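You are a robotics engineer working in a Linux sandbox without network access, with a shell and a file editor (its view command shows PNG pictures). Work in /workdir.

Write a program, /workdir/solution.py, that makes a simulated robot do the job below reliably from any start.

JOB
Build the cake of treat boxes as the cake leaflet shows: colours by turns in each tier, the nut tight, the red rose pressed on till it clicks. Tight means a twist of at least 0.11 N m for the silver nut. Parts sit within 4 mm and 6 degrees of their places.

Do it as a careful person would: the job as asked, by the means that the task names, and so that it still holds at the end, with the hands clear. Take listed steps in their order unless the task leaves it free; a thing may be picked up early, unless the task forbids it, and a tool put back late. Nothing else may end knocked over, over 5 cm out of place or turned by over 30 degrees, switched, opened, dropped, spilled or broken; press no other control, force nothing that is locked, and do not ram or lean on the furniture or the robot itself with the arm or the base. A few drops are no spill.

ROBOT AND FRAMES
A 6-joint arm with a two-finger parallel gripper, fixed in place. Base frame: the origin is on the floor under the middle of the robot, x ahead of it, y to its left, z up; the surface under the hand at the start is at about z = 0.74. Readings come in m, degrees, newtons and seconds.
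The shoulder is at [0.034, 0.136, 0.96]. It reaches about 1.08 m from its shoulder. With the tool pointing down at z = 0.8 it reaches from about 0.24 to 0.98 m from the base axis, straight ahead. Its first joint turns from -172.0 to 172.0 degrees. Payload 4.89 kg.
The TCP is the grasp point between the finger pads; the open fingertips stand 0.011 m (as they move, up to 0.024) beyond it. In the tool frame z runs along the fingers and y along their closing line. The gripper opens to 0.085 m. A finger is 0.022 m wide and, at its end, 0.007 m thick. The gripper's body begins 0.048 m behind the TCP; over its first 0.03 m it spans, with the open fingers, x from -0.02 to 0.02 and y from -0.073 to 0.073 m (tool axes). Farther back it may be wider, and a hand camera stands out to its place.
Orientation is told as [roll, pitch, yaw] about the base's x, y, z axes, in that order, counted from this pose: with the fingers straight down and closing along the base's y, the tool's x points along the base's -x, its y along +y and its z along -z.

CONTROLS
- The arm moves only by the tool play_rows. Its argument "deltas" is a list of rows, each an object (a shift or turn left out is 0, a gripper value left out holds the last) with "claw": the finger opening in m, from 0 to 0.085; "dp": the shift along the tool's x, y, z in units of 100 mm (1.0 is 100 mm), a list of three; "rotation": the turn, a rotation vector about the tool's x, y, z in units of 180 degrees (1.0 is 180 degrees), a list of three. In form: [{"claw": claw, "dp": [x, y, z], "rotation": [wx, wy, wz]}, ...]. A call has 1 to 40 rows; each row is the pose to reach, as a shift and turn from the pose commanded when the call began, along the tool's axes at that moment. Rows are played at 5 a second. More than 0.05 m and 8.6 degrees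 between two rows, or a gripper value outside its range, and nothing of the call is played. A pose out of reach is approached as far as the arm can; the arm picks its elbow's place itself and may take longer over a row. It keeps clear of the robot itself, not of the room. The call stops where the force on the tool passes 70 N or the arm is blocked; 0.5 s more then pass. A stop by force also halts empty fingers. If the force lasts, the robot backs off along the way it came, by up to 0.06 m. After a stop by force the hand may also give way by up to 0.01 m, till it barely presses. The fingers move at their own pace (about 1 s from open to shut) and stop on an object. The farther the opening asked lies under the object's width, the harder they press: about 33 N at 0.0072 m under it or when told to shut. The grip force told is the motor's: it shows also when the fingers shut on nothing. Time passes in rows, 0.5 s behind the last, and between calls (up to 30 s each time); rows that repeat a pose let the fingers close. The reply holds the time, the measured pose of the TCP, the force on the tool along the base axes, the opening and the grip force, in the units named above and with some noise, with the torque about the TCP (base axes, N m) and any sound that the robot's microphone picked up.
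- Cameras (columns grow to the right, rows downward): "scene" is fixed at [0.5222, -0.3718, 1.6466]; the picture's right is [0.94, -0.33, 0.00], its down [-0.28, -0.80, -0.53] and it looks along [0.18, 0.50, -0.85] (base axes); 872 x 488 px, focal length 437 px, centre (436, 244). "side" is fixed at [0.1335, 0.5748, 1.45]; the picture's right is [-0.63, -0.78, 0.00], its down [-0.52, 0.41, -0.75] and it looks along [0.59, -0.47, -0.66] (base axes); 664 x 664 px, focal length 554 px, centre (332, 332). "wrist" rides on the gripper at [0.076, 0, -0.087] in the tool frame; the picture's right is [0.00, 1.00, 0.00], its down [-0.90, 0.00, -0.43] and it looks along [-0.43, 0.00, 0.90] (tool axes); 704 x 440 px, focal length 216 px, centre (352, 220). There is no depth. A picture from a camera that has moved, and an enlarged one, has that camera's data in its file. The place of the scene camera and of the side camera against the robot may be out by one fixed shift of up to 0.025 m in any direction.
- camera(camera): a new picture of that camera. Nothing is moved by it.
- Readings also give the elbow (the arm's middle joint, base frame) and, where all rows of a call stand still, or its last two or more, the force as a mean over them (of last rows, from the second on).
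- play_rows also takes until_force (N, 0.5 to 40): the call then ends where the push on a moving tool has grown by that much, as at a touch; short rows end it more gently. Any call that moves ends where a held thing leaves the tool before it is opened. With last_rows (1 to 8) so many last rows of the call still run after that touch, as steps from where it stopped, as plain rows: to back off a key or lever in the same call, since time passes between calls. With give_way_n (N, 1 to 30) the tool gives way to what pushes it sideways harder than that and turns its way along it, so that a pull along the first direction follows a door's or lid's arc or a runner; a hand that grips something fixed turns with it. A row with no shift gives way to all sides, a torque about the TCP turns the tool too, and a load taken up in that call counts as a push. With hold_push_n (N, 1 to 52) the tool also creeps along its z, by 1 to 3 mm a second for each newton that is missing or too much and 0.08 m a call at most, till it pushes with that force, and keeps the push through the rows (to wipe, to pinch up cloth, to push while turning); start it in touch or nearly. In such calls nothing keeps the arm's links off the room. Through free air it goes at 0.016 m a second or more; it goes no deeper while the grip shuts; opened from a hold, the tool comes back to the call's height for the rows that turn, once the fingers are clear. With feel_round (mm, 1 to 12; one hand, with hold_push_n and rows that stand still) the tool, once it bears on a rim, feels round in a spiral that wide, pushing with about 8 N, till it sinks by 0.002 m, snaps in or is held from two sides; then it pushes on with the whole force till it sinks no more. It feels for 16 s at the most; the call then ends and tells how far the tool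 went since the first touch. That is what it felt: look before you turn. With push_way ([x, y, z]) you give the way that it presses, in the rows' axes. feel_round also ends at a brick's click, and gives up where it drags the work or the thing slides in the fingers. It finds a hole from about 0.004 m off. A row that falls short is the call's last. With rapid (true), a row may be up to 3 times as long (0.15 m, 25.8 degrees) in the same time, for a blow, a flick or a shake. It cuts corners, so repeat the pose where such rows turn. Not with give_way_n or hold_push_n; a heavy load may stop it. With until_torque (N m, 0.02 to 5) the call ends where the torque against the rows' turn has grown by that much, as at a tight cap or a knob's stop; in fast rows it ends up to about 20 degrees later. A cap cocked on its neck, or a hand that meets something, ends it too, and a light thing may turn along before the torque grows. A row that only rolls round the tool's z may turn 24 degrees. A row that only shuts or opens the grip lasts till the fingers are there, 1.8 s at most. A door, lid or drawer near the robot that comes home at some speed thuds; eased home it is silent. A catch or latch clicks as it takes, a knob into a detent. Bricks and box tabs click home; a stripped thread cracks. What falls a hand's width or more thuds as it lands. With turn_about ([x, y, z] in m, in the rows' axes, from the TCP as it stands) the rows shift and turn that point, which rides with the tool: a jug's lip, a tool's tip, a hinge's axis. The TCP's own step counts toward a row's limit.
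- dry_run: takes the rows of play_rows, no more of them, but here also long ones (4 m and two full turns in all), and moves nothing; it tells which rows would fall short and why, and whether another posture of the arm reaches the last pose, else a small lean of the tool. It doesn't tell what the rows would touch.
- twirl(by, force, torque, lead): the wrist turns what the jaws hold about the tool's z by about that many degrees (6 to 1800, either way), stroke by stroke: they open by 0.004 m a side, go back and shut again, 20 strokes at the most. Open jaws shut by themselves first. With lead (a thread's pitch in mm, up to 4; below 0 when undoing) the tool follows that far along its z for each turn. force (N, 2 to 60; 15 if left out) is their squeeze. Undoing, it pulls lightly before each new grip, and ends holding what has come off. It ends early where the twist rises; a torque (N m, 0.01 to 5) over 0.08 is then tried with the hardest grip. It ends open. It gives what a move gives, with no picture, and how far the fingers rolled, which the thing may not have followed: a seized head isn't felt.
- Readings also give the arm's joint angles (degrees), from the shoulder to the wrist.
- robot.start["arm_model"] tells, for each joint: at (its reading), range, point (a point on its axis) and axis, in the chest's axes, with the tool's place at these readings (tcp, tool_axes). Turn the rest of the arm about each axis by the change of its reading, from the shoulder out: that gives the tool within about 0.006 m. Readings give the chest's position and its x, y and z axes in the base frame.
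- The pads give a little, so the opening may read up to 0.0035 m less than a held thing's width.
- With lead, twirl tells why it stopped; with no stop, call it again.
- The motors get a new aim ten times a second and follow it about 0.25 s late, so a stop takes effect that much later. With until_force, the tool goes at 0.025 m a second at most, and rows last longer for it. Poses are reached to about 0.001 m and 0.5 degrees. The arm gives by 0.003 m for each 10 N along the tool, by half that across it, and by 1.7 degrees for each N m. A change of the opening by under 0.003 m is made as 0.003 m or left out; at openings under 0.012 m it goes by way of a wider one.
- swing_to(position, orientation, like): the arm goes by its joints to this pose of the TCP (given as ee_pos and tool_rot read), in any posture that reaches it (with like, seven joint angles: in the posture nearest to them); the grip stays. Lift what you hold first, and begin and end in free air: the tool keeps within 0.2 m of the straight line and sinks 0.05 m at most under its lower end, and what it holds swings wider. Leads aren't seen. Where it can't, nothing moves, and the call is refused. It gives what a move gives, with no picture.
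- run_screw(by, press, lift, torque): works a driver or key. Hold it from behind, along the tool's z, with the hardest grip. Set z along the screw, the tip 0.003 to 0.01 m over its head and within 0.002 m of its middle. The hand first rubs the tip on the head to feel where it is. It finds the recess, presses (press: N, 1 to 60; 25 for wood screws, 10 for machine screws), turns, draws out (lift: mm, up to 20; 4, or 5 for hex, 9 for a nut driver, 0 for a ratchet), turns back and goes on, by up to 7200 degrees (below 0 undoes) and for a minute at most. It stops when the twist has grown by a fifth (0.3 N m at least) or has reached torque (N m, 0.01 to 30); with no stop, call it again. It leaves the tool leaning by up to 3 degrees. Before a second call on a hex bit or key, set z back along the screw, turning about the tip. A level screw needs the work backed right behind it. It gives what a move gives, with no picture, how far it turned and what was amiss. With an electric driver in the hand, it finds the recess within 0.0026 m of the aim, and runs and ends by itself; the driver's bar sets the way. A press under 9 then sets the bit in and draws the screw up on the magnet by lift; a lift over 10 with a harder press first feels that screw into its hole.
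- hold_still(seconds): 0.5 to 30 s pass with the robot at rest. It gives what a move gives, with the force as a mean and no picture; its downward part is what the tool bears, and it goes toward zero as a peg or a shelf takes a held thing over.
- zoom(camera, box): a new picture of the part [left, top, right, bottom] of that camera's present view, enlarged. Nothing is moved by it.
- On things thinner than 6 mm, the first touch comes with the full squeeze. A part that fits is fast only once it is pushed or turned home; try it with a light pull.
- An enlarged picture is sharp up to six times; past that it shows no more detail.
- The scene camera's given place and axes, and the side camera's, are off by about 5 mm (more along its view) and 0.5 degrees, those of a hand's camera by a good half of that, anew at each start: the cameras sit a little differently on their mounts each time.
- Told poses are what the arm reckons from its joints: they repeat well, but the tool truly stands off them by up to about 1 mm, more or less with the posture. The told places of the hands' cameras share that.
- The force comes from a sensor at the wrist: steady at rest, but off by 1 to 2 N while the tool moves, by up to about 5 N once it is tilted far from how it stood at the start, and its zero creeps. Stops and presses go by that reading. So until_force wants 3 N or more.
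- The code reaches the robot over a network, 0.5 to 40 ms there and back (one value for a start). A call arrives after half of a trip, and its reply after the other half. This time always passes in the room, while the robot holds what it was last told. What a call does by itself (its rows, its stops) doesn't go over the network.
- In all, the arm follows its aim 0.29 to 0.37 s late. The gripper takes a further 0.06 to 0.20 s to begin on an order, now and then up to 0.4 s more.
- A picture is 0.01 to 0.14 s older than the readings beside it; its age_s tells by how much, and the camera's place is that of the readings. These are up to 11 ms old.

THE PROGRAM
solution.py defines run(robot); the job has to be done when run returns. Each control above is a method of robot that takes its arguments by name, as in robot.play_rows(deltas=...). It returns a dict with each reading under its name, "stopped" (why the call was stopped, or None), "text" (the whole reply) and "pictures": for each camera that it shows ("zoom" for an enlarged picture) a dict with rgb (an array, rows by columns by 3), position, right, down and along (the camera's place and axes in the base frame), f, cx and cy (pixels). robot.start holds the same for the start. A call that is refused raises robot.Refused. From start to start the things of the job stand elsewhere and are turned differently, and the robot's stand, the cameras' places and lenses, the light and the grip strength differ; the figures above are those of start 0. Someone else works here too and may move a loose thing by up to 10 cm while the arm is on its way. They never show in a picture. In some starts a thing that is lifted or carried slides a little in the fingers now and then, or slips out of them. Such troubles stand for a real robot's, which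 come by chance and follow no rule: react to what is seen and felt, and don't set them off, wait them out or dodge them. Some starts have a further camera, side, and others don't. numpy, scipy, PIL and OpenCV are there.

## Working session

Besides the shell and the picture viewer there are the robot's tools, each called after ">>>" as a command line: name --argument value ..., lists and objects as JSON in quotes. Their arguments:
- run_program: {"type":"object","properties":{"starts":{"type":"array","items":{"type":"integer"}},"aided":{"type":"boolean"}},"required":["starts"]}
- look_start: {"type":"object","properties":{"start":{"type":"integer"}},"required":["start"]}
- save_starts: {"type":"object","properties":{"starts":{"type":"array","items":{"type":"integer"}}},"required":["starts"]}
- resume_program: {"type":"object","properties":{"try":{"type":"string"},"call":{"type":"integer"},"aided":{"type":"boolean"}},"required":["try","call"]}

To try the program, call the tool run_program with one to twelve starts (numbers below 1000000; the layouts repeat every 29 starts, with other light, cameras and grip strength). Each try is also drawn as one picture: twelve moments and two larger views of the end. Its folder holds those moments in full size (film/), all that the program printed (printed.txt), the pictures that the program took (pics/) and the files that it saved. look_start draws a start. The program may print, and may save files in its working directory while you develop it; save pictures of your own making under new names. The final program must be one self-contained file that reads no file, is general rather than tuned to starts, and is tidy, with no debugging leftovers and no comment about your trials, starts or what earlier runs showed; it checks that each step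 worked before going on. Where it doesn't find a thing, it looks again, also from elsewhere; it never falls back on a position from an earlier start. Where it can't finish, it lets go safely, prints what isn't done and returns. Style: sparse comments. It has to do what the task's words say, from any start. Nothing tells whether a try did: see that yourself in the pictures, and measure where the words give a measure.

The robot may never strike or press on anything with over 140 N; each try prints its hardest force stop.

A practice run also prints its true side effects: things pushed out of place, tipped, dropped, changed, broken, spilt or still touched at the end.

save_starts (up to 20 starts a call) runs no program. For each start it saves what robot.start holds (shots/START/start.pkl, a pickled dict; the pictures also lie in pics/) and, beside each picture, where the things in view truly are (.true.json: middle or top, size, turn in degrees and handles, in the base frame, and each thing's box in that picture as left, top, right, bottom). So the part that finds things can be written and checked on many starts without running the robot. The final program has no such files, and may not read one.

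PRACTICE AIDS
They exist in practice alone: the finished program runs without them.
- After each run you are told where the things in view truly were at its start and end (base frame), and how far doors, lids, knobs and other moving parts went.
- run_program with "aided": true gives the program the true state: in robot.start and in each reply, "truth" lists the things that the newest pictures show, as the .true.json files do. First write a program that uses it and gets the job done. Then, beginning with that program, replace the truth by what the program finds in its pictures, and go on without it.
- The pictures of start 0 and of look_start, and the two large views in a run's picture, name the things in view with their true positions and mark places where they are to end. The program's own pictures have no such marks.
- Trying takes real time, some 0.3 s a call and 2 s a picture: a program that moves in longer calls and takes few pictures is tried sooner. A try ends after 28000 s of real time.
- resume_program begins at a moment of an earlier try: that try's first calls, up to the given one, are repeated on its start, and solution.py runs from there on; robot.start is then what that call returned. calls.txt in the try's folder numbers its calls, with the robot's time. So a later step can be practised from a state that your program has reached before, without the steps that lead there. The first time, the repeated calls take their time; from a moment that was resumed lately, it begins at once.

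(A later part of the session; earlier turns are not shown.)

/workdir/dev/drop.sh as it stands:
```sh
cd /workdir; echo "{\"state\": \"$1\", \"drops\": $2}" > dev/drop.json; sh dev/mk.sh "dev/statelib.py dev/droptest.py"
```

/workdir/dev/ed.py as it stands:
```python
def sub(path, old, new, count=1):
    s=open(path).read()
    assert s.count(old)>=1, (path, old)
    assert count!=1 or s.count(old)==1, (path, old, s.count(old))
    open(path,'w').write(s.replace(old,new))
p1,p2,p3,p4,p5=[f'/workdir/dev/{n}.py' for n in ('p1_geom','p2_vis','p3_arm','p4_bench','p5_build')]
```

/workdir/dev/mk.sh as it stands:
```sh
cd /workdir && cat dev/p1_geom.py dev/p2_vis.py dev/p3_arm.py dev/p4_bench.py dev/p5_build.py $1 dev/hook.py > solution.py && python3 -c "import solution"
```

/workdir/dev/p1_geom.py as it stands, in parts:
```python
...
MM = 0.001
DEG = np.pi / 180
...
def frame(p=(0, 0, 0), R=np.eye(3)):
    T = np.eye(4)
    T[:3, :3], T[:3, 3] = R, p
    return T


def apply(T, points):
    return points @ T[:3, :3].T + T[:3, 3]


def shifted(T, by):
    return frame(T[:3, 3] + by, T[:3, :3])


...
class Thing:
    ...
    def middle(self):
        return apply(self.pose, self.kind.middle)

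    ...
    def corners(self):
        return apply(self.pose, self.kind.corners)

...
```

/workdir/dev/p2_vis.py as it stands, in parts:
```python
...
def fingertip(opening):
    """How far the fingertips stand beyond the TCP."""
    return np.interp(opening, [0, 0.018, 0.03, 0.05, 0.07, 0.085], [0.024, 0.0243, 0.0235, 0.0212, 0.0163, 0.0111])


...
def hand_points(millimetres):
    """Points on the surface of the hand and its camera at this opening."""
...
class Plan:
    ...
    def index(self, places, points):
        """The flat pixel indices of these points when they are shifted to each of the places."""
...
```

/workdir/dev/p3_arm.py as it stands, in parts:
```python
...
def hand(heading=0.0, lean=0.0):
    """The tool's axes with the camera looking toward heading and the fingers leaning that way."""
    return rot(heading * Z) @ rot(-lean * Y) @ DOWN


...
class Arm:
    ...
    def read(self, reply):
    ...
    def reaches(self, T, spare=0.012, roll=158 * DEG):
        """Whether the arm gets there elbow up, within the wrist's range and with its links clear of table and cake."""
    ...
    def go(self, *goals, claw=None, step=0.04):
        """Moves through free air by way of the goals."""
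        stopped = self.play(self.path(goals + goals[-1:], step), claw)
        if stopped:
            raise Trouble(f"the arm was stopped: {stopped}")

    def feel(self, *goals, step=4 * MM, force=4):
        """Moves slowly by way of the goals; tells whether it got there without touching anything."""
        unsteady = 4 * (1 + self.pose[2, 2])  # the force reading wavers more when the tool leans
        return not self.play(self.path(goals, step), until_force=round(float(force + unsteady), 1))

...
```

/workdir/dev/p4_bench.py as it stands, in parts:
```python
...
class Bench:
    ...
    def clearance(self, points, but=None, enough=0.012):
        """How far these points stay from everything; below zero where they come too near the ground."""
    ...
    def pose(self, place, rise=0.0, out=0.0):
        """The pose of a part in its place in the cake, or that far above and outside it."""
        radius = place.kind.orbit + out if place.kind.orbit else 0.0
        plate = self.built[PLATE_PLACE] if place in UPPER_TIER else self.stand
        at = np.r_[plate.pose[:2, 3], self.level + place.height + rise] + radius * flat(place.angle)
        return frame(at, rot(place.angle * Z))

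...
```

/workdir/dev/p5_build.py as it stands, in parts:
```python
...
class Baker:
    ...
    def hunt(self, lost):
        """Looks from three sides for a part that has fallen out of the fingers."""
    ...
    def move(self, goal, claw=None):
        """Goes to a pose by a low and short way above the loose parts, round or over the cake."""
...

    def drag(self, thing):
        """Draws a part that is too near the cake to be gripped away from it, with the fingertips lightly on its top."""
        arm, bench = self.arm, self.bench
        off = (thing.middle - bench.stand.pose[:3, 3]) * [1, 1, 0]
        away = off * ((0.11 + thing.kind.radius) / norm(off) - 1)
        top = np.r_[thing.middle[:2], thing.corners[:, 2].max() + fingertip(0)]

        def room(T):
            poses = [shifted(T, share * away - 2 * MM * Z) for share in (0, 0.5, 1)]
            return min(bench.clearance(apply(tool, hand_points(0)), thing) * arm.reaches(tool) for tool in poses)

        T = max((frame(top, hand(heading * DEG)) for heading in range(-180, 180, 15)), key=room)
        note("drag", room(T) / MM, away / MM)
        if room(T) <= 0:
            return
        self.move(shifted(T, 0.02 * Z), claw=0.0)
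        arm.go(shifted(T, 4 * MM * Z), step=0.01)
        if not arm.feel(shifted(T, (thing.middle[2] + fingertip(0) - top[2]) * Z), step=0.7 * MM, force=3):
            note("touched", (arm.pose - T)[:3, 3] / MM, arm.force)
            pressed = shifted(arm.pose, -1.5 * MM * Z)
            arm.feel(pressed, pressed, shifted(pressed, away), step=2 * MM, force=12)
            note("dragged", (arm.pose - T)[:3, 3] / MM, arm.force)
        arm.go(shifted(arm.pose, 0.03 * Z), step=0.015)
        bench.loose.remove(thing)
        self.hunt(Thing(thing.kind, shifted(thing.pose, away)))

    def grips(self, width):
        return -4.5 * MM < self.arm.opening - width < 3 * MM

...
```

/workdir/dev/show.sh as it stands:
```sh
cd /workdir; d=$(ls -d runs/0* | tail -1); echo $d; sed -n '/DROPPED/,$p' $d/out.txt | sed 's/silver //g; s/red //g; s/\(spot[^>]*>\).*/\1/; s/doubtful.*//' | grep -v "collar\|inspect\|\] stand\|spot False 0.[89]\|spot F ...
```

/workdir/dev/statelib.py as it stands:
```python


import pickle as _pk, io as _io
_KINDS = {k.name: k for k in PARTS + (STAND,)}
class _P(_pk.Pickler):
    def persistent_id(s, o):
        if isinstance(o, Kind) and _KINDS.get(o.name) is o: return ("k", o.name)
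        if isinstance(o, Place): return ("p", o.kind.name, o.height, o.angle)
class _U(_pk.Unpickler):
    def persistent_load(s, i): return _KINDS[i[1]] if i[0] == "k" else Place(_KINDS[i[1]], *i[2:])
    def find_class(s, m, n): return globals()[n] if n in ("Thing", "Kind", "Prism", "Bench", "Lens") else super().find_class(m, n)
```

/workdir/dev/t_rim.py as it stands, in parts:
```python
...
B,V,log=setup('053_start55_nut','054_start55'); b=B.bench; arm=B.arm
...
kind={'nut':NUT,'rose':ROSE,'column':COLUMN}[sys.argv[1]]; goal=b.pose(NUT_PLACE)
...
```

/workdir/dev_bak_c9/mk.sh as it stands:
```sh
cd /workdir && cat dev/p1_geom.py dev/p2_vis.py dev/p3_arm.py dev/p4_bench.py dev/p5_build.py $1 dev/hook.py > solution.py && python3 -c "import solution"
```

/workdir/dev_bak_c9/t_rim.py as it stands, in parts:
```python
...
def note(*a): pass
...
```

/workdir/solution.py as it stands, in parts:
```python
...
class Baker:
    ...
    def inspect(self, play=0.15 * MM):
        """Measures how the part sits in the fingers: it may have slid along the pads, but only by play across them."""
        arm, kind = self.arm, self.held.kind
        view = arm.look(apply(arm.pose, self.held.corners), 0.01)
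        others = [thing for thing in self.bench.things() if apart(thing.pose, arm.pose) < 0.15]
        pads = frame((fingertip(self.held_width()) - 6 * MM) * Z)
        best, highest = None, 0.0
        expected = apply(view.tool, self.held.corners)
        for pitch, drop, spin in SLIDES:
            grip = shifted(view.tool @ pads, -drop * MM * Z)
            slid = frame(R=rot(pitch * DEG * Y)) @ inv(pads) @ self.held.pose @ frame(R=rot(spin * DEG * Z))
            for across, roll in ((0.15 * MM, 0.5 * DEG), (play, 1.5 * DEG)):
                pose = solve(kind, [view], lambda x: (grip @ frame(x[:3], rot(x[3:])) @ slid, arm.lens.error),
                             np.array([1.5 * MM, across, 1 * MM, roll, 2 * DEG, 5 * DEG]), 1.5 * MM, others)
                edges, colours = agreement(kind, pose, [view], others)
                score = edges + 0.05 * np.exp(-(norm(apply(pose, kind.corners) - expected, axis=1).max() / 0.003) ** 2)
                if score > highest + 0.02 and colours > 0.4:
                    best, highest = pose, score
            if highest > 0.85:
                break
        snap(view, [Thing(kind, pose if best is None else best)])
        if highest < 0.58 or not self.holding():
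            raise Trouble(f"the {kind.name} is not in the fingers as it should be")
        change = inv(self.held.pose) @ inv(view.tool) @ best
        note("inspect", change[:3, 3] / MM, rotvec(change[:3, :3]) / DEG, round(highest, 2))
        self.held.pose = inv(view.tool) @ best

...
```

```bash
cd /workdir && export OMP_NUM_THREADS=1 OPENBLAS_NUM_THREADS=1; python3 - <<'E'
exec(open('dev/ed.py').read())
s=open(p5).read()
a=s.index("    def drag(self, thing):"); b=s.index("    def grips(self, width):")
s=s[:a]+'''    def drag(self, thing):
        """Draws a part that is too near the cake to be gripped away from it, with the fingertips lightly on its top."""
        arm, bench = self.arm, self.bench
        off = (thing.middle - bench.stand.pose[:3, 3]) * [1, 1, 0]
        out, rise = off / norm(off), thing.corners[:, 2].max() - thing.middle[2]
        away = (0.11 + thing.kind.radius) * out - off
        for shift, heading in itertools.product(np.arange(0, 0.017, 2 * MM), np.arange(-180, 180, 15) * DEG):
            T = frame(thing.middle + shift * out + (rise + fingertip(0)) * Z, hand(heading))
            if all(arm.reaches(tool) and bench.clearance(apply(tool, hand_points(0)), thing) > MM
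                   for tool in (shifted(T, share * away - 2 * MM * Z) for share in (0, 0.5, 1))):
                break
        else:
            return
        note("drag", shift / MM, round(heading / DEG), away / MM)
        self.move(shifted(T, 0.02 * Z), claw=0.0)
        arm.go(shifted(T, 4 * MM * Z), step=0.01)
        if not arm.feel(shifted(T, -rise * Z), step=0.7 * MM, force=3):
            note("touched", (arm.pose - T)[:3, 3] / MM, arm.force)
            pressed = shifted(arm.pose, -1.5 * MM * Z)
            arm.feel(pressed, pressed, shifted(pressed, away), step=2 * MM, force=12)
            note("dragged", (arm.pose - T)[:3, 3] / MM, arm.force)
        arm.go(shifted(arm.pose, 0.03 * Z), step=0.015)
        bench.loose.remove(thing)
        self.hunt(Thing(thing.kind, shifted(thing.pose, away)))

'''+s[b:]
open(p5,'w').write(s)
E
cat > dev/t_rim2.py <<'E'
exec(open('/workdir/dev/t_rim.py').read().split("n=0\n")[0])
class Stop(Exception): pass
def stop(*a,**k): raise Stop
B.move=stop; n=0
for name,t in cases:
    b.loose=[t]; print(name,end=' ')
    try: B.drag(t); print('NONE')
    except Stop: n+=1
print(n,len(cases))
E
python3 dev/t_rim2.py nut | cut -c1-40 | paste - - - ; python3 dev/t_rim2.py rose | tail -1; grep -n "claw or\|claw=claw" dev/p5_build.py
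```

```text
[0.61 0.04 0.76]	real drag 12.0 -165 [-28.42 -13.     0. 	up a20 r88 rel90 drag 16.0 -150 [33.12 1
up a80 r88 rel90 drag 14.0 -105 [ 6.12 3	up a140 r88 rel90 drag 14.0 -45 [-27.   	up a200 r88 rel90 drag 14.0 15 [-33.12 -
up a260 r88 rel90 drag 14.0 75 [ -6.12 -	up a320 r88 rel90 drag 14.0 135 [ 27.   	down a20 r88 rel90 drag 16.0 -150 [33.12
down a80 r88 rel90 drag 14.0 -105 [ 6.12	down a140 r88 rel90 drag 14.0 -45 [-27. 	down a200 r88 rel90 drag 14.0 15 [-33.12
down a260 r88 rel90 drag 14.0 75 [ -6.12	down a320 r88 rel90 drag 14.0 135 [ 27. 	side a20 r93 rel99 drag 12.0 -150 [28.42
side a80 r96 rel155 drag 6.0 -105 [ 4.73	side a140 r94 rel31 drag 10.0 -45 [-22.4	side a200 r94 rel36 drag 8.0 15 [-27.48 
side a260 r96 rel148 drag 6.0 75 [ -4.73	side a320 r95 rel174 drag 8.0 135 [ 21.6	side a20 r94 rel53 drag 10.0 -150 [27.48
side a80 r93 rel15 drag 10.0 -105 [ 5.25	side a140 r95 rel131 drag 8.0 -45 [-21.6	side a200 r93 rel99 drag 10.0 15 [-28.42
side a260 r93 rel85 drag 10.0 75 [ -5.25	side a320 r94 rel34 drag 10.0 135 [ 22.4	25 25
24 24
200:            return arm.go(goal, claw=claw)
201:        arriving = hand_points(round((claw or arm.opening) / MM))
230:                return arm.go(a, a, *via, b, b, goal, claw=claw)
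```

```bash
cd /workdir && python3 - <<'E'
exec(open('dev/ed.py').read())
sub(p5,"hand_points(round((claw or arm.opening) / MM))","hand_points(round((arm.opening if claw is None else claw) / MM))")
E
sh dev/drop.sh 053_start55_nut "[[70,200,88,0]]"
```

```text
(no output)
```

>>> resume_program --try "053_start55" --call 318

```text
start 55: the program ran to its end; ended at 1085 s after 155 calls; force stops 0; side effects: none; picture: runs/058_start55/film.png
truly, at the start (base frame, m): cake column middle [0.54, 0.179, 0.771], turned -101.0 degrees; small cake plate middle [0.806, -0.108, 0.775], turned -86.0 degrees; large blue wedge box middle [0.778, 0.243, 0.777], turned -173.0 degrees; large pink wedge box middle [0.674, 0.241, 0.777], turned 171.0 degrees; large blue wedge box middle [0.57, 0.243, 0.777], turned -177.0 degrees; large pink wedge box middle [0.778, 0.334, 0.777], turned 176.0 degrees; large blue wedge box middle [0.674, 0.336, 0.777], turned -170.0 degrees; large pink wedge box middle [0.513, 0.396, 0.777], turned 8.0 degrees; large blue wedge box middle [0.778, 0.425, 0.777], turned 171.0 degrees; large pink wedge box middle [0.674, 0.427, 0.777], turned -177.0 degrees; small green wedge box middle [0.678, -0.056, 0.772], turned 49.0 degrees; small cream wedge box middle [0.632, -0.182, 0.772], turned -116.0 degrees; small green wedge box middle [0.66, -0.283, 0.772], turned -52.0 degrees; small cream wedge box middle [0.534, -0.084, 0.772], turned 127.0 degrees; small green wedge box middle [0.555, -0.172, 0.772], turned -170.0 degrees; small cream wedge box middle [0.555, -0.26, 0.772], turned -173.0 degrees
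truly, at the end (base frame, m): small cake plate middle [0.697, 0.08, 0.844], turned -69.0 degrees; large blue wedge box middle [0.698, 0.126, 0.803], turned 90.0 degrees; large pink wedge box middle [0.73, 0.113, 0.803], turned 45.0 degrees; large blue wedge box middle [0.651, 0.082, 0.803], turned -180.0 degrees; large pink wedge box middle [0.664, 0.113, 0.803], turned 135.0 degrees; large blue wedge box middle [0.697, 0.035, 0.803], turned -91.0 degrees; large pink wedge box middle [0.665, 0.047, 0.803], turned -136.0 degrees; large blue wedge box middle [0.742, 0.08, 0.803], turned 0.0 degrees; large pink wedge box middle [0.729, 0.047, 0.803], turned -45.0 degrees; small green wedge box middle [0.723, 0.096, 0.844], turned 30.0 degrees; small cream wedge box middle [0.67, 0.066, 0.844], turned -150.0 degrees; small green wedge box middle [0.696, 0.05, 0.844], turned -91.0 degrees; small cream wedge box middle [0.697, 0.11, 0.844], turned 90.0 degrees; small green wedge box middle [0.671, 0.096, 0.844], turned 150.0 degrees; small cream wedge box middle [0.723, 0.065, 0.844], turned -30.0 degrees; silver nut middle [0.697, 0.081, 0.881], turned -142.0 degrees
```

```bash
cd /workdir && sh dev/show.sh 150 50
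```

```text
runs/058_start55
[12 621s] DROPPED 70 200 88 0
Trying again: dropped.
[19 637s] check 0 <nut [695.9  81.6 874.6] yaw 1 tilt 0 s 0.18> misfit 0.1
[27 657s] hunt 0 [<nut [629.8  58.2 815.1] yaw 1 tilt 0 s 0.81>] [<nut [619.   29.8 757.5] yaw -69 tilt 107 s 0.25>, <nut [684.1  -8.4 755.2] yaw -169
[29 690s] no grasp <nut [629.3  58.2 815.1] yaw -88 tilt 0 s 0.98>
[29 690s] drag 0.0 -165 [-49.67 -17.38   0.  ]
[32 705s] touched [ 0.15 -0.24  0.31] [-0.7  0.3  1.1]
[33 712s] dragged [-49.55 -17.54  -1.69] [-0.6 -0.3  0.5]
[41 731s] hunt 0 [<nut [599.2  44.8 747.2] yaw -23 tilt 3 s 0.77>] [<nut [619.   29.8 757.5] yaw -69 tilt 107 s 0.25>, <nut [683.7  -8.6 755.3] yaw 16
[45 770s] spot True 0.80 [<nut [599.3  44.1 745.4] yaw -109 tilt 2 s 0.83>
[47 779s] spot False 0.65 [<nut [599.5  45.8 747.2] yaw 2 tilt 9 s 0.73>
[51 795s] spot True 0.82 [<nut [599.6  44.3 745.1] yaw -123 tilt 2 s 0.84>
[53 805s] spot False 0.66 [<nut [599.6  46.3 747.3] yaw -1 tilt 10 s 0.72>
Trying again: the fingers met something at the nut.
[61 823s] check 0 <nut [696.1  81.5 875.1] yaw 1 tilt 0 s 0.17> misfit 0.5
[73 843s] stock missing [] odd [<nut [599.5  44.8 746.2] yaw 4 tilt 3 s 0.76>] 
[77 869s] spot True 0.83 [<nut [599.5  44.1 745.1] yaw 122 tilt 2 s 0.85>
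[79 878s] spot False 0.58 [<nut [599.1  44.  747.4] yaw -177 tilt 2 s 0.72>
[81 884s] gripped False 0.0211 [-1.5  0.4  3.6] lean 47
[83 886s] set aside <nut [556.9  54.5 761.3] yaw 120 tilt 90 s 1.00>
[94 915s] spot True 0.83 [<nut [559.5  54.4 759.1] yaw -74 tilt 90 s 0.83>
[96 923s] spot False 0.78 [<nut [559.8  54.4 760.1] yaw -75 tilt 90 s 0.78>
[98 928s] gripped False 0.0224 [-1.4  0.1  0.8] lean 21
[100 930s] set aside <nut [576.9  14.5 750.9] yaw 90 tilt 11 s 1.00>
[101 932s] STOPPED play_rows stopped in row 1: the held thing left the tool; the commanded pose is now the measuone [0.5596, 0.0342, 0.8099] 0.0158
Trying again: the arm was stopped: stopped in row 1: the held thing left the tool; the commanded pose is now the measuone.
[109 950s] check 0 <nut [696.   80.9 874.5] yaw -1 tilt 0 s 0.23> misfit 0.6
[117 971s] hunt 0 [<nut [502.9  38.1 761.2] yaw -79 tilt 90 s 0.73>] [<nut [605.5 108.  785.2] yaw 68 tilt 75 s 0.23>]
[121 1011s] spot True 0.85 [<nut [503.   38.  757.7] yaw 11 tilt 90 s 0.85>
[125 1024s] gripped False 0.0231 [ 0.3 -0.4  0.2] lean 21
[127 1026s] set aside <nut [516.9  54.5 751.3] yaw -90 tilt 15 s 1.00>
[138 1050s] spot False 0.77 [<nut [517.7  58.5 747.5] yaw -163 tilt 2 s 0.83>
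[140 1055s] gripped True 0.0231 [-0.3 -0.1  0.5] lean 2
[149 1071s] rests at 123.08354035847202 [-1.2 -0.4  5. ]
[155 1085s] check 0 <nut [696.1  82.1 873.2] yaw -0 tilt 0 s 0.87> misfit 1.1
[155 1085s] RESULT True
[155 1085s] end, cpu 211
```

```bash
cd /workdir && cat dev/final.py && python3 dev/final.py && awk 'length>120' solution.py; grep -n "note(\|snap(\|open(\|pickle\|truth\|/workdir" solution.py; wc -l solution.py; python3 -m pyflakes solution.py 2>&1 | head; python3 - <<'E'
import ast,re,collections
src=open('/workdir/solution.py').read(); t=ast.parse(src)
names=[n.name for n in ast.walk(t) if isinstance(n,(ast.FunctionDef,ast.ClassDef))]+[x.id for n in t.body if isinstance(n,ast.Assign) for tg in n.targets for x in ast.walk(tg) if isinstance(x,ast.Name)]
print([n for n in set(names) if len(re.findall(r'\b'+n+r'\b',src))<2])
for f in ast.walk(t):
    if isinstance(f,ast.FunctionDef):
        st={x.id for x in ast.walk(f) if isinstance(x,ast.Name) and isinstance(x.ctx,ast.Store)}; ld={x.id for x in ast.walk(f) if isinstance(x,ast.Name) and isinstance(x.ctx,ast.Load)}
        if st-ld-{'_'}: print(f.name,st-ld-{'_'})
E
sed -n 1,30p solution.py; grep -n "#" solution.py | cut -c1-170
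```

```text
import re,sys
src=''.join(open(f'/workdir/dev/{p}.py').read() for p in ('p1_geom','p2_vis','p3_arm','p4_bench','p5_build'))
out=''.join(l for l in src.splitlines(True) if not re.match(r'\s*(note|snap)\(',l))
compile(out,'solution','exec')
open(sys.argv[1] if len(sys.argv)>1 else '/workdir/solution.py','w').write(out)
934:    def in_the_open(self, points):
948:        return places[(gap > 0) & ((gap < 0.02) | (rise <= 0)) & self.in_the_open(points)]
956:        return 3 * astray + 0.1 * (misses + on_pale) + (not self.in_the_open(at[None])[0])
1136:                 if bench.in_the_open(other.middle[None])[0]]
1650 solution.py
python3.13: No module named pyflakes
[]
inspect {'change'}
"""Builds the two-tier cake of treat boxes that the leaflet shows.

Parts are found and measured by fitting their edges to pictures of the hand camera.
Poses are 4 x 4 matrices in the base frame; lengths are in m, angles in radians.
"""
import collections
import contextlib
import copy
import functools
import itertools

import cv2
import numpy as np
from numpy.linalg import inv, norm
from scipy.spatial.transform import Rotation

MM = 0.001
DEG = np.pi / 180
X, Y, Z = np.eye(3)


# ---------------------------------------------------------------- poses

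def rot(vector):
    return Rotation.from_rotvec(vector).as_matrix()


def rotvec(matrix):
    return Rotation.from_matrix(matrix).as_rotvec()

22:# ---------------------------------------------------------------- poses
75:# ---------------------------------------------------------------- shapes
81:        self.hollow = hollow  # the radius and the floor's height of a dish
91:        rows = []  # point, tangent, the two faces, sharp, weight
139:        self.width, self.grip = width, grip  # the width gripped and the fingertips' height
140:        self.ledge = ledge  # the fingers stay above this height
141:        self.orbit = orbit  # a box's origin is this far from the cake's axis; None for round parts
142:        self.patches = {colour: np.array(rows, float) for colour, rows in patches.items()}  # point, normal
149:        self.over = frame(self.height * Z, rot(np.pi * X))  # turns the part upside down
237:NUT_FLIP = NUT.over @ frame(-COLLAR.height * Z)  # puts the collar on the other side
248:# Ranges of log(red / green) and log(blue / green), counted from the mat's colour.
275:# ---------------------------------------------------------------- seeing
277:MOUNT = frame([76.3 * MM, 0.15 * MM, -86.8 * MM], rot(90 * DEG * Z) @ rot(-25.5 * DEG * X))  # camera in the tool frame
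278:CELL = 1 * MM  # a pixel of a plan
279:BINS = 8  # edge directions in a plan
280:DARK = 8  # added to a pixel's values before their logarithm is taken
319:    more = np.float32(-0.15 if colour == "mat" else 0.15) * (logs > BURNT)  # burnt out, a pixel suits any pale part
333:        self.mount = MOUNT  # where the pictures' data put it in the tool frame
334:        self.error = np.eye(4)  # how it truly stands off MOUNT
335:        self.mat = np.zeros(2, np.float32)  # the chroma with which it shows the mat
392:        # Halfway between the logarithm and plain brightness, so that blur shifts an edge little.
653:# ---------------------------------------------------------------- moving
674:        self.cake = None  # the large plate, once it is found
675:        self.biases = [np.zeros(6)]  # the hand camera's account of the tool's pose less the readings'
710:        end = joint - self.offset * across  # of the forearm
757:        unsteady = 4 * (1 + self.pose[2, 2])  # the force reading wavers more when the tool leans
804:# ---------------------------------------------------------------- the bench
807:PARTS = (PLATE, PINK, BLUE, CREAM, GREEN, ROSE, COLUMN, NUT)  # the plainest to see come first
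808:SEATED = 2.8 * MM  # the most that a part's corner may be off its place
814:NUT_PLACE, ROSE_PLACE = Place(NUT, NUT_SEAT + 6 * MM), Place(ROSE, ROD_TOP - 7 * MM)  # where they first come to rest
862:        self.mirages = []  # parts that a closer look did not bear out
905:        off = (apply(pose, place.kind.corners) - apply(goal, place.kind.corners)) * [1, 1, 0.7]  # heights are less sure
992:# ---------------------------------------------------------------- building
994:ROOM = 6 * MM  # between each finger and a part that it is to grip
996:SNUG, TIGHT = 0.08, 0.14  # N m: the nut is spun down to the first, then turned on till it bears the second
997:SLIDES = sorted(itertools.product((0, 6, -6, 14, -14, 24, -24), (0, 4, 8), (0, 8, -8)),  # pitch, drop in mm, spin
1038:        self.held = None  # its pose is in the tool frame
1041:    # Finding things
1123:            bench.built[place] = felt  # it was felt going down the rod
1177:    # Moving about
1233:    # Picking up
1239:            # The camera makes a box out best from its rounded side.
1390:    # Setting down
1411:        # An upturned part is laid on its side first; one held from the side is set on its edge, to tip home.
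1426:            crosswise = 90 * DEG * (G[2, 2] > 0.2)  # held from below, the part is next taken from the opposite side
1522:    # The steps of the leaflet
1540:        arm.play([arm.pose @ frame(2 * MM * Z)])  # a light push keeps the cake from turning along
```

```bash
cd /workdir && python3 - <<'E'
exec(open('dev/ed.py').read())
sub(p5,'''        change = inv(self.held.pose) @ inv(view.tool) @ best
        note("inspect", change[:3, 3] / MM,''','''        note("inspect", (change := inv(self.held.pose) @ inv(view.tool) @ best)[:3, 3] / MM,''')
E
python3 dev/final.py && cp solution.py dev/final_v3.py && grep -c "change" solution.py; pgrep -af "dev/t_"; md5sum solution.py
```

```text
4
ab5cfe634f826cfdb2c8f152b076df8b  solution.py
```

>>> run_program --starts '[85,86,91,92,93,94,95,96,97,98]'

```text
start 85: the program ran to its end; ended at 1027 s after 444 calls; force stops 0; side effects: none; picture: runs/059_start85/film.png
truly, at the start (base frame, m): cake column middle [0.547, 0.199, 0.771], turned 30.0 degrees; small cake plate middle [0.804, -0.202, 0.775], turned -90.0 degrees; large blue wedge box middle [0.828, 0.143, 0.777], turned -173.0 degrees; large pink wedge box middle [0.73, 0.141, 0.777], turned 86.0 degrees; large blue wedge box middle [0.62, 0.143, 0.777], turned -177.0 degrees; large pink wedge box middle [0.828, 0.234, 0.777], turned 176.0 degrees; large blue wedge box middle [0.641, 0.3, 0.777], turned 87.0 degrees; large pink wedge box middle [0.555, 0.281, 0.777], turned 94.0 degrees; large blue wedge box middle [0.86, 0.323, 0.777], turned 86.0 degrees; large pink wedge box middle [0.77, 0.331, 0.777], turned 114.0 degrees; small green wedge box middle [0.678, -0.2, 0.772], turned 112.0 degrees; small cream wedge box middle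 [0.69, -0.273, 0.772], turned 171.0 degrees; small green wedge box middle [0.745, -0.342, 0.772], turned -8.0 degrees; small cream wedge box middle [0.591, -0.155, 0.772], turned 9.0 degrees; small green wedge box middle [0.588, -0.279, 0.772], turned 114.0 degrees; small cream wedge box middle [0.639, -0.375, 0.772], turned -33.0 degrees
truly, at the end (base frame, m): cake column middle [0.747, -0.02, 0.797], turned -1.0 degrees; small cake plate middle [0.746, -0.02, 0.844], turned -75.0 degrees; large blue wedge box middle [0.747, 0.026, 0.803], turned 90.0 degrees; large pink wedge box middle [0.78, 0.013, 0.803], turned 44.0 degrees; large blue wedge box middle [0.701, -0.019, 0.803], turned 179.0 degrees; large pink wedge box middle [0.715, 0.013, 0.803], turned 135.0 degrees; large blue wedge box middle [0.746, -0.066, 0.803], turned -91.0 degrees; large pink wedge box middle [0.714, -0.051, 0.803], turned -136.0 degrees; large blue wedge box middle [0.793, -0.02, 0.803], turned 0.0 degrees; large pink wedge box middle [0.779, -0.052, 0.803], turned -46.0 degrees; small green wedge box middle [0.773, -0.004, 0.844], turned 29.0 degrees; small cream wedge box middle [0.719, -0.035, 0.844], turned -150.0 degrees; small green wedge box middle [0.745, -0.051, 0.844], turned -90.0 degrees; small cream wedge box middle [0.747, 0.011, 0.844], turned 89.0 degrees; small green wedge box middle [0.72, -0.004, 0.844], turned 150.0 degrees; small cream wedge box middle [0.772, -0.036, 0.844], turned -31.0 degrees
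Trying again: the large blue box does not sit in its place.
The nut is tight at 0.17 N m.
The cake is built.

start 86: the program ran to its end; ended at 888 s after 380 calls; force stops 0; side effects: none; picture: runs/059_start86/film.png
truly, at the start (base frame, m): cake column middle [0.538, 0.041, 0.771], turned -172.0 degrees; small cake plate middle [0.815, -0.277, 0.775], turned -97.0 degrees; large blue wedge box middle [0.828, 0.143, 0.777], turned -173.0 degrees; large pink wedge box middle [0.724, 0.141, 0.777], turned 171.0 degrees; large blue wedge box middle [0.62, 0.143, 0.777], turned -177.0 degrees; large pink wedge box middle [0.828, 0.234, 0.777], turned 176.0 degrees; large blue wedge box middle [0.724, 0.236, 0.777], turned -170.0 degrees; large pink wedge box middle [0.57, 0.241, 0.777], turned -136.0 degrees; large blue wedge box middle [0.842, 0.343, 0.777], turned -179.0 degrees; large pink wedge box middle [0.748, 0.324, 0.777], turned 12.0 degrees; small green wedge box middle [0.69, -0.184, 0.772], turned -173.0 degrees; small cream wedge box middle [0.697, -0.284, 0.772], turned 167.0 degrees; small green wedge box middle [0.69, -0.361, 0.772], turned -177.0 degrees; small cream wedge box middle [0.524, -0.166, 0.769], turned -119.0 degrees; small green wedge box middle [0.549, -0.281, 0.772], turned 97.0 degrees; small cream wedge box middle [0.6, -0.386, 0.772], turned -160.0 degrees
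truly, at the end (base frame, m): cake column middle [0.747, -0.019, 0.797], turned -176.0 degrees; small cake plate middle [0.747, -0.02, 0.844], turned -77.0 degrees; large blue wedge box middle [0.747, 0.026, 0.803], turned 90.0 degrees; large pink wedge box middle [0.78, 0.013, 0.803], turned 45.0 degrees; large blue wedge box middle [0.701, -0.02, 0.803], turned 180.0 degrees; large pink wedge box middle [0.715, 0.013, 0.803], turned 135.0 degrees; large blue wedge box middle [0.747, -0.067, 0.803], turned -90.0 degrees; large pink wedge box middle [0.715, -0.053, 0.803], turned -135.0 degrees; large blue wedge box middle [0.794, -0.021, 0.803], turned 0.0 degrees; large pink wedge box middle [0.78, -0.053, 0.803], turned -46.0 degrees; small green wedge box middle [0.774, -0.005, 0.844], turned 29.0 degrees; small cream wedge box middle [0.747, 0.012, 0.844], turned 90.0 degrees; small green wedge box middle [0.746, -0.051, 0.844], turned -90.0 degrees; small cream wedge box middle [0.773, -0.036, 0.844], turned -31.0 degrees; small green wedge box middle [0.719, -0.004, 0.844], turned 150.0 degrees; small cream wedge box middle [0.72, -0.035, 0.844], turned -150.0 degrees
The nut is tight at 0.21 N m.
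The cake is built.

start 91: the program ran to its end; ended at 867 s after 378 calls; force stops 0; side effects: none; picture: runs/059_start91/film.png
truly, at the start (base frame, m): cake column middle [0.544, 0.142, 0.771], turned -90.0 degrees; small cake plate middle [0.753, -0.152, 0.775], turned -153.0 degrees; large blue wedge box middle [0.778, 0.243, 0.777], turned -173.0 degrees; large pink wedge box middle [0.614, 0.225, 0.777], turned -160.0 degrees; large blue wedge box middle [0.504, 0.215, 0.777], turned 31.0 degrees; large pink wedge box middle [0.778, 0.334, 0.777], turned 176.0 degrees; large blue wedge box middle [0.674, 0.336, 0.777], turned -170.0 degrees; large pink wedge box middle [0.508, 0.386, 0.777], turned -68.0 degrees; large blue wedge box middle [0.802, 0.43, 0.777], turned 84.0 degrees; large pink wedge box middle [0.647, 0.432, 0.777], turned 149.0 degrees; small green wedge box middle [0.637, -0.094, 0.772], turned 6.0 degrees; small cream wedge box middle [0.64, -0.173, 0.772], turned 171.0 degrees; small green wedge box middle [0.671, -0.276, 0.772], turned 66.0 degrees; small cream wedge box middle [0.549, -0.076, 0.772], turned 20.0 degrees; small green wedge box middle [0.488, -0.191, 0.772], turned 63.0 degrees; small cream wedge box middle [0.499, -0.265, 0.772], turned 120.0 degrees
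truly, at the end (base frame, m): cake column middle [0.697, 0.08, 0.797], turned -87.0 degrees; small cake plate middle [0.697, 0.08, 0.844], turned -140.0 degrees; large blue wedge box middle [0.698, 0.125, 0.803], turned 90.0 degrees; large pink wedge box middle [0.73, 0.111, 0.803], turned 45.0 degrees; large blue wedge box middle [0.651, 0.08, 0.803], turned -180.0 degrees; large pink wedge box middle [0.665, 0.113, 0.803], turned 135.0 degrees; large blue wedge box middle [0.696, 0.034, 0.803], turned -90.0 degrees; large pink wedge box middle [0.663, 0.048, 0.803], turned -135.0 degrees; large blue wedge box middle [0.744, 0.08, 0.803], turned 0.0 degrees; large pink wedge box middle [0.728, 0.047, 0.803], turned -45.0 degrees; small green wedge box middle [0.724, 0.095, 0.844], turned 30.0 degrees; small cream wedge box middle [0.67, 0.064, 0.844], turned -149.0 degrees; small green wedge box middle [0.697, 0.049, 0.844], turned -90.0 degrees; small cream wedge box middle [0.697, 0.11, 0.844], turned 90.0 degrees; small green wedge box middle [0.671, 0.095, 0.844], turned 150.0 degrees; small cream wedge box middle [0.724, 0.064, 0.844], turned -30.0 degrees
The nut is tight at 0.21 N m.
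The cake is built.

start 92: the program ran to its end; ended at 909 s after 402 calls; force stops 0; side effects: none; picture: runs/059_start92/film.png
truly, at the start (base frame, m): cake column middle [0.653, 0.1, 0.771], turned 178.0 degrees; small cake plate middle [0.854, -0.152, 0.775], turned -90.0 degrees; large blue wedge box middle [0.934, 0.18, 0.777], turned 90.0 degrees; large pink wedge box middle [0.774, 0.191, 0.777], turned 171.0 degrees; large blue wedge box middle [0.67, 0.192, 0.777], turned -177.0 degrees; large pink wedge box middle [0.878, 0.283, 0.777], turned 176.0 degrees; large blue wedge box middle [0.774, 0.285, 0.777], turned -170.0 degrees; large pink wedge box middle [0.611, 0.287, 0.777], turned -161.0 degrees; large blue wedge box middle [0.907, 0.377, 0.777], turned -63.0 degrees; large pink wedge box middle [0.689, 0.386, 0.777], turned -20.0 degrees; small green wedge box middle [0.74, -0.135, 0.772], turned -173.0 degrees; small cream wedge box middle [0.77, -0.268, 0.772], turned 171.0 degrees; small green wedge box middle [0.839, -0.298, 0.772], turned 146.0 degrees; small cream wedge box middle [0.655, -0.135, 0.772], turned 176.0 degrees; small green wedge box middle [0.631, -0.22, 0.772], turned 145.0 degrees; small cream wedge box middle [0.635, -0.311, 0.772], turned -157.0 degrees
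truly, at the end (base frame, m): cake column middle [0.796, 0.03, 0.797], turned 167.0 degrees; small cake plate middle [0.796, 0.03, 0.844], turned -77.0 degrees; large blue wedge box middle [0.797, 0.076, 0.803], turned 89.0 degrees; large pink wedge box middle [0.83, 0.062, 0.803], turned 45.0 degrees; large blue wedge box middle [0.75, 0.03, 0.803], turned 180.0 degrees; large pink wedge box middle [0.764, 0.062, 0.803], turned 135.0 degrees; large blue wedge box middle [0.797, -0.017, 0.803], turned -90.0 degrees; large pink wedge box middle [0.764, -0.003, 0.803], turned -135.0 degrees; large blue wedge box middle [0.844, 0.029, 0.803], turned 1.0 degrees; large pink wedge box middle [0.829, -0.003, 0.803], turned -45.0 degrees; small green wedge box middle [0.824, 0.044, 0.844], turned 30.0 degrees; small cream wedge box middle [0.77, 0.014, 0.844], turned -151.0 degrees; small green wedge box middle [0.797, -0.002, 0.844], turned -90.0 degrees; small cream wedge box middle [0.797, 0.061, 0.844], turned 90.0 degrees; small green wedge box middle [0.769, 0.045, 0.844], turned 150.0 degrees; small cream wedge box middle [0.824, 0.013, 0.844], turned -30.0 degrees
The nut is tight at 0.18 N m.
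The cake is built.

start 93: the program ran to its end; ended at 958 s after 414 calls; force stops 0; side effects: none; picture: runs/059_start93/film.png
truly, at the start (base frame, m): cake column middle [0.642, 0.195, 0.771], turned 175.0 degrees; small cake plate middle [0.944, -0.115, 0.775], turned -163.0 degrees; large blue wedge box middle [0.928, 0.243, 0.777], turned -173.0 degrees; large pink wedge box middle [0.824, 0.241, 0.777], turned 171.0 degrees; large blue wedge box middle [0.667, 0.265, 0.777], turned 86.0 degrees; large pink wedge box middle [0.928, 0.334, 0.777], turned 176.0 degrees; large blue wedge box middle [0.824, 0.336, 0.777], turned -170.0 degrees; large pink wedge box middle [0.719, 0.386, 0.777], turned -51.0 degrees; large blue wedge box middle [0.99, 0.446, 0.777], turned -142.0 degrees; large pink wedge box middle [0.857, 0.445, 0.777], turned -136.0 degrees; small green wedge box middle [0.79, -0.084, 0.772], turned -173.0 degrees; small cream wedge box middle [0.79, -0.173, 0.772], turned 171.0 degrees; small green wedge box middle [0.868, -0.243, 0.772], turned -125.0 degrees; small cream wedge box middle [0.685, -0.049, 0.772], turned -22.0 degrees; small green wedge box middle [0.709, -0.135, 0.772], turned -149.0 degrees; small cream wedge box middle [0.743, -0.261, 0.772], turned -2.0 degrees
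truly, at the end (base frame, m): cake column middle [0.847, 0.08, 0.797], turned 161.0 degrees; small cake plate middle [0.848, 0.08, 0.844], turned -148.0 degrees; large blue wedge box middle [0.848, 0.126, 0.803], turned 90.0 degrees; large pink wedge box middle [0.879, 0.112, 0.803], turned 45.0 degrees; large blue wedge box middle [0.801, 0.08, 0.803], turned 180.0 degrees; large pink wedge box middle [0.815, 0.113, 0.803], turned 135.0 degrees; large blue wedge box middle [0.846, 0.034, 0.803], turned -90.0 degrees; large pink wedge box middle [0.814, 0.047, 0.803], turned -136.0 degrees; large blue wedge box middle [0.893, 0.08, 0.803], turned 1.0 degrees; large pink wedge box middle [0.879, 0.047, 0.803], turned -45.0 degrees; small green wedge box middle [0.874, 0.095, 0.844], turned 30.0 degrees; small cream wedge box middle [0.821, 0.064, 0.844], turned -150.0 degrees; small green wedge box middle [0.847, 0.049, 0.844], turned -90.0 degrees; small cream wedge box middle [0.848, 0.11, 0.844], turned 90.0 degrees; small green wedge box middle [0.822, 0.096, 0.844], turned 150.0 degrees; small cream wedge box middle [0.874, 0.064, 0.844], turned -30.0 degrees
The nut is tight at 0.17 N m.
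The cake is built.

start 94: the program ran to its end; ended at 861 s after 382 calls; force stops 0; side effects: none; picture: runs/059_start94/film.png
truly, at the start (base frame, m): cake column middle [0.478, 0.119, 0.761], turned -54.0 degrees; small cake plate middle [0.778, -0.218, 0.775], turned 148.0 degrees; large blue wedge box middle [0.778, 0.193, 0.777], turned -173.0 degrees; large pink wedge box middle [0.674, 0.191, 0.777], turned 171.0 degrees; large blue wedge box middle [0.499, 0.208, 0.777], turned 6.0 degrees; large pink wedge box middle [0.778, 0.284, 0.777], turned 176.0 degrees; large blue wedge box middle [0.674, 0.286, 0.777], turned -170.0 degrees; large pink wedge box middle [0.517, 0.303, 0.777], turned 105.0 degrees; large blue wedge box middle [0.778, 0.375, 0.777], turned 171.0 degrees; large pink wedge box middle [0.674, 0.377, 0.777], turned -177.0 degrees; small green wedge box middle [0.616, -0.163, 0.772], turned -178.0 degrees; small cream wedge box middle [0.657, -0.242, 0.772], turned 103.0 degrees; small green wedge box middle [0.61, -0.345, 0.772], turned 15.0 degrees; small cream wedge box middle [0.555, -0.135, 0.772], turned 176.0 degrees; small green wedge box middle [0.537, -0.245, 0.772], turned 138.0 degrees; small cream wedge box middle [0.533, -0.328, 0.772], turned 84.0 degrees
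truly, at the end (base frame, m): cake column middle [0.697, 0.03, 0.797], turned -38.0 degrees; small cake plate middle [0.697, 0.03, 0.844], turned 160.0 degrees; large blue wedge box middle [0.697, 0.076, 0.803], turned 90.0 degrees; large pink wedge box middle [0.729, 0.062, 0.803], turned 45.0 degrees; large blue wedge box middle [0.652, 0.03, 0.803], turned 180.0 degrees; large pink wedge box middle [0.664, 0.063, 0.803], turned 134.0 degrees; large blue wedge box middle [0.697, -0.016, 0.803], turned -90.0 degrees; large pink wedge box middle [0.664, -0.002, 0.803], turned -135.0 degrees; large blue wedge box middle [0.743, 0.03, 0.803], turned 0.0 degrees; large pink wedge box middle [0.729, -0.002, 0.803], turned -45.0 degrees; small green wedge box middle [0.724, 0.046, 0.844], turned 30.0 degrees; small cream wedge box middle [0.67, 0.014, 0.844], turned -150.0 degrees; small green wedge box middle [0.697, -0.001, 0.844], turned -91.0 degrees; small cream wedge box middle [0.697, 0.06, 0.844], turned 89.0 degrees; small green wedge box middle [0.67, 0.045, 0.844], turned 150.0 degrees; small cream wedge box middle [0.723, 0.016, 0.844], turned -31.0 degrees
The nut is tight at 0.19 N m.
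The cake is built.

start 95: the program ran to its end; ended at 866 s after 390 calls; force stops 0; side effects: none; picture: runs/059_start95/film.png
truly, at the start (base frame, m): cake column middle [0.64, 0.266, 0.771], turned -38.0 degrees; small cake plate middle [0.848, -0.22, 0.775], turned 0.0 degrees; large blue wedge box middle [0.859, 0.193, 0.777], turned 177.0 degrees; large pink wedge box middle [0.724, 0.191, 0.777], turned 171.0 degrees; large blue wedge box middle [0.62, 0.192, 0.777], turned -177.0 degrees; large pink wedge box middle [0.828, 0.283, 0.777], turned 176.0 degrees; large blue wedge box middle [0.724, 0.285, 0.777], turned -170.0 degrees; large pink wedge box middle [0.566, 0.343, 0.777], turned 167.0 degrees; large blue wedge box middle [0.851, 0.361, 0.777], turned 0.0 degrees; large pink wedge box middle [0.724, 0.376, 0.777], turned -177.0 degrees; small green wedge box middle [0.677, -0.118, 0.772], turned -89.0 degrees; small cream wedge box middle [0.739, -0.25, 0.772], turned -99.0 degrees; small green wedge box middle [0.759, -0.333, 0.772], turned -62.0 degrees; small cream wedge box middle [0.544, -0.126, 0.772], turned 167.0 degrees; small green wedge box middle [0.545, -0.236, 0.772], turned 19.0 degrees; small cream wedge box middle [0.583, -0.33, 0.772], turned 100.0 degrees
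truly, at the end (base frame, m): cake column middle [0.747, 0.03, 0.797], turned -52.0 degrees; small cake plate middle [0.747, 0.029, 0.844], turned 8.0 degrees; large blue wedge box middle [0.747, 0.077, 0.803], turned 90.0 degrees; large pink wedge box middle [0.715, 0.062, 0.803], turned 135.0 degrees; large blue wedge box middle [0.701, 0.03, 0.803], turned 180.0 degrees; large pink wedge box middle [0.781, 0.063, 0.803], turned 45.0 degrees; large blue wedge box middle [0.747, -0.017, 0.803], turned -91.0 degrees; large pink wedge box middle [0.779, -0.003, 0.803], turned -45.0 degrees; large blue wedge box middle [0.793, 0.03, 0.803], turned 0.0 degrees; large pink wedge box middle [0.714, -0.002, 0.803], turned -136.0 degrees; small green wedge box middle [0.774, 0.044, 0.844], turned 29.0 degrees; small cream wedge box middle [0.72, 0.014, 0.844], turned -150.0 degrees; small green wedge box middle [0.747, -0.002, 0.844], turned -90.0 degrees; small cream wedge box middle [0.747, 0.061, 0.844], turned 90.0 degrees; small green wedge box middle [0.72, 0.045, 0.844], turned 150.0 degrees; small cream wedge box middle [0.774, 0.014, 0.844], turned -31.0 degrees
The nut is tight at 0.22 N m.
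The cake is built.

start 96: the program ran to its end; ended at 931 s after 408 calls; force stops 0; side effects: none; picture: runs/059_start96/film.png
truly, at the start (base frame, m): cake column middle [0.694, 0.042, 0.771], turned -90.0 degrees; small cake plate middle [0.894, -0.271, 0.775], turned 86.0 degrees; large blue wedge box middle [0.928, 0.143, 0.777], turned -173.0 degrees; large pink wedge box middle [0.824, 0.141, 0.777], turned 171.0 degrees; large blue wedge box middle [0.677, 0.123, 0.777], turned -102.0 degrees; large pink wedge box middle [0.928, 0.233, 0.777], turned 176.0 degrees; large blue wedge box middle [0.824, 0.235, 0.777], turned -170.0 degrees; large pink wedge box middle [0.72, 0.235, 0.777], turned -173.0 degrees; large blue wedge box middle [0.946, 0.34, 0.777], turned -98.0 degrees; large pink wedge box middle [0.756, 0.344, 0.777], turned -150.0 degrees; small green wedge box middle [0.79, -0.185, 0.772], turned -173.0 degrees; small cream wedge box middle [0.79, -0.274, 0.772], turned 171.0 degrees; small green wedge box middle [0.813, -0.37, 0.772], turned -86.0 degrees; small cream wedge box middle [0.674, -0.189, 0.772], turned 120.0 degrees; small green wedge box middle [0.691, -0.304, 0.772], turned 21.0 degrees; small cream wedge box middle [0.664, -0.391, 0.772], turned 136.0 degrees
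truly, at the end (base frame, m): cake column middle [0.847, -0.02, 0.797], turned -127.0 degrees; small cake plate middle [0.847, -0.02, 0.844], turned 97.0 degrees; large blue wedge box middle [0.847, 0.026, 0.803], turned 90.0 degrees; large pink wedge box middle [0.88, 0.012, 0.803], turned 45.0 degrees; large blue wedge box middle [0.8, -0.021, 0.803], turned 179.0 degrees; large pink wedge box middle [0.814, -0.053, 0.803], turned -136.0 degrees; large blue wedge box middle [0.846, -0.067, 0.803], turned -90.0 degrees; large pink wedge box middle [0.815, 0.012, 0.803], turned 135.0 degrees; large blue wedge box middle [0.893, -0.021, 0.803], turned 0.0 degrees; large pink wedge box middle [0.88, -0.053, 0.803], turned -45.0 degrees; small green wedge box middle [0.874, -0.005, 0.844], turned 30.0 degrees; small cream wedge box middle [0.82, -0.036, 0.844], turned -150.0 degrees; small green wedge box middle [0.846, -0.052, 0.844], turned -90.0 degrees; small cream wedge box middle [0.847, 0.011, 0.844], turned 90.0 degrees; small green wedge box middle [0.82, -0.005, 0.844], turned 150.0 degrees; small cream wedge box middle [0.874, -0.037, 0.844], turned -31.0 degrees
The nut is tight at 0.21 N m.
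The cake is built.

start 97: the program ran to its end; ended at 851 s after 382 calls; force stops 0; side effects: none; picture: runs/059_start97/film.png
truly, at the start (base frame, m): cake column middle [0.649, 0.113, 0.771], turned 15.0 degrees; small cake plate middle [0.874, -0.257, 0.775], turned 53.0 degrees; large blue wedge box middle [0.878, 0.193, 0.777], turned -173.0 degrees; large pink wedge box middle [0.778, 0.188, 0.777], turned 59.0 degrees; large blue wedge box middle [0.674, 0.247, 0.777], turned 180.0 degrees; large pink wedge box middle [0.878, 0.283, 0.777], turned 176.0 degrees; large blue wedge box middle [0.774, 0.285, 0.777], turned -170.0 degrees; large pink wedge box middle [0.657, 0.339, 0.777], turned -82.0 degrees; large blue wedge box middle [0.878, 0.375, 0.777], turned 171.0 degrees; large pink wedge box middle [0.774, 0.376, 0.777], turned -177.0 degrees; small green wedge box middle [0.74, -0.135, 0.772], turned -173.0 degrees; small cream wedge box middle [0.75, -0.23, 0.772], turned -80.0 degrees; small green wedge box middle [0.726, -0.305, 0.772], turned -110.0 degrees; small cream wedge box middle [0.648, -0.077, 0.772], turned -24.0 degrees; small green wedge box middle [0.585, -0.182, 0.772], turned -7.0 degrees; small cream wedge box middle [0.589, -0.292, 0.772], turned -79.0 degrees
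truly, at the end (base frame, m): cake column middle [0.797, 0.03, 0.797], turned 12.0 degrees; small cake plate middle [0.797, 0.03, 0.844], turned 75.0 degrees; large blue wedge box middle [0.798, 0.076, 0.803], turned 89.0 degrees; large pink wedge box middle [0.829, 0.062, 0.803], turned 45.0 degrees; large blue wedge box middle [0.75, 0.031, 0.803], turned -180.0 degrees; large pink wedge box middle [0.765, 0.063, 0.803], turned 135.0 degrees; large blue wedge box middle [0.796, -0.016, 0.803], turned -90.0 degrees; large pink wedge box middle [0.764, -0.002, 0.803], turned -135.0 degrees; large blue wedge box middle [0.843, 0.03, 0.803], turned 0.0 degrees; large pink wedge box middle [0.829, -0.003, 0.803], turned -46.0 degrees; small green wedge box middle [0.823, 0.045, 0.844], turned 29.0 degrees; small cream wedge box middle [0.77, 0.013, 0.844], turned -150.0 degrees; small green wedge box middle [0.797, -0.002, 0.844], turned -90.0 degrees; small cream wedge box middle [0.797, 0.06, 0.844], turned 89.0 degrees; small green wedge box middle [0.769, 0.045, 0.844], turned 150.0 degrees; small cream wedge box middle [0.823, 0.015, 0.844], turned -32.0 degrees
The nut is tight at 0.18 N m.
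The cake is built.

start 98: the program ran to its end; ended at 920 s after 405 calls; force stops 0; side effects: none; picture: runs/059_start98/film.png
truly, at the start (base frame, m): cake column middle [0.688, 0.409, 0.771], turned -163.0 degrees; small cake plate middle [0.889, -0.211, 0.775], turned -79.0 degrees; large blue wedge box middle [0.891, 0.234, 0.777], turned 36.0 degrees; large pink wedge box middle [0.774, 0.241, 0.777], turned 171.0 degrees; large blue wedge box middle [0.613, 0.218, 0.777], turned 177.0 degrees; large pink wedge box middle [0.878, 0.334, 0.777], turned 176.0 degrees; large blue wedge box middle [0.774, 0.336, 0.777], turned -170.0 degrees; large pink wedge box middle [0.615, 0.378, 0.777], turned 173.0 degrees; large blue wedge box middle [0.878, 0.425, 0.777], turned 171.0 degrees; large pink wedge box middle [0.774, 0.427, 0.777], turned -177.0 degrees; small green wedge box middle [0.721, -0.098, 0.772], turned 0.0 degrees; small cream wedge box middle [0.67, -0.191, 0.772], turned 64.0 degrees; small green wedge box middle [0.768, -0.26, 0.772], turned 129.0 degrees; small cream wedge box middle [0.655, -0.085, 0.772], turned 176.0 degrees; small green wedge box middle [0.575, -0.185, 0.769], turned 142.0 degrees; small cream wedge box middle [0.655, -0.276, 0.772], turned -103.0 degrees
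truly, at the end (base frame, m): cake column middle [0.797, 0.08, 0.797], turned 169.0 degrees; small cake plate middle [0.797, 0.08, 0.844], turned -71.0 degrees; large blue wedge box middle [0.798, 0.125, 0.803], turned 90.0 degrees; large pink wedge box middle [0.829, 0.112, 0.803], turned 45.0 degrees; large blue wedge box middle [0.751, 0.08, 0.803], turned 180.0 degrees; large pink wedge box middle [0.766, 0.113, 0.803], turned 135.0 degrees; large blue wedge box middle [0.797, 0.034, 0.803], turned -90.0 degrees; large pink wedge box middle [0.765, 0.048, 0.803], turned -135.0 degrees; large blue wedge box middle [0.843, 0.079, 0.803], turned 1.0 degrees; large pink wedge box middle [0.829, 0.047, 0.803], turned -45.0 degrees; small green wedge box middle [0.823, 0.094, 0.844], turned 30.0 degrees; small cream wedge box middle [0.771, 0.063, 0.844], turned -150.0 degrees; small green wedge box middle [0.771, 0.095, 0.844], turned 150.0 degrees; small cream wedge box middle [0.797, 0.109, 0.844], turned 90.0 degrees; small green wedge box middle [0.797, 0.048, 0.844], turned -90.0 degrees; small cream wedge box middle [0.824, 0.064, 0.844], turned -30.0 degrees
The nut is tight at 0.22 N m.
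The cake is built.
```

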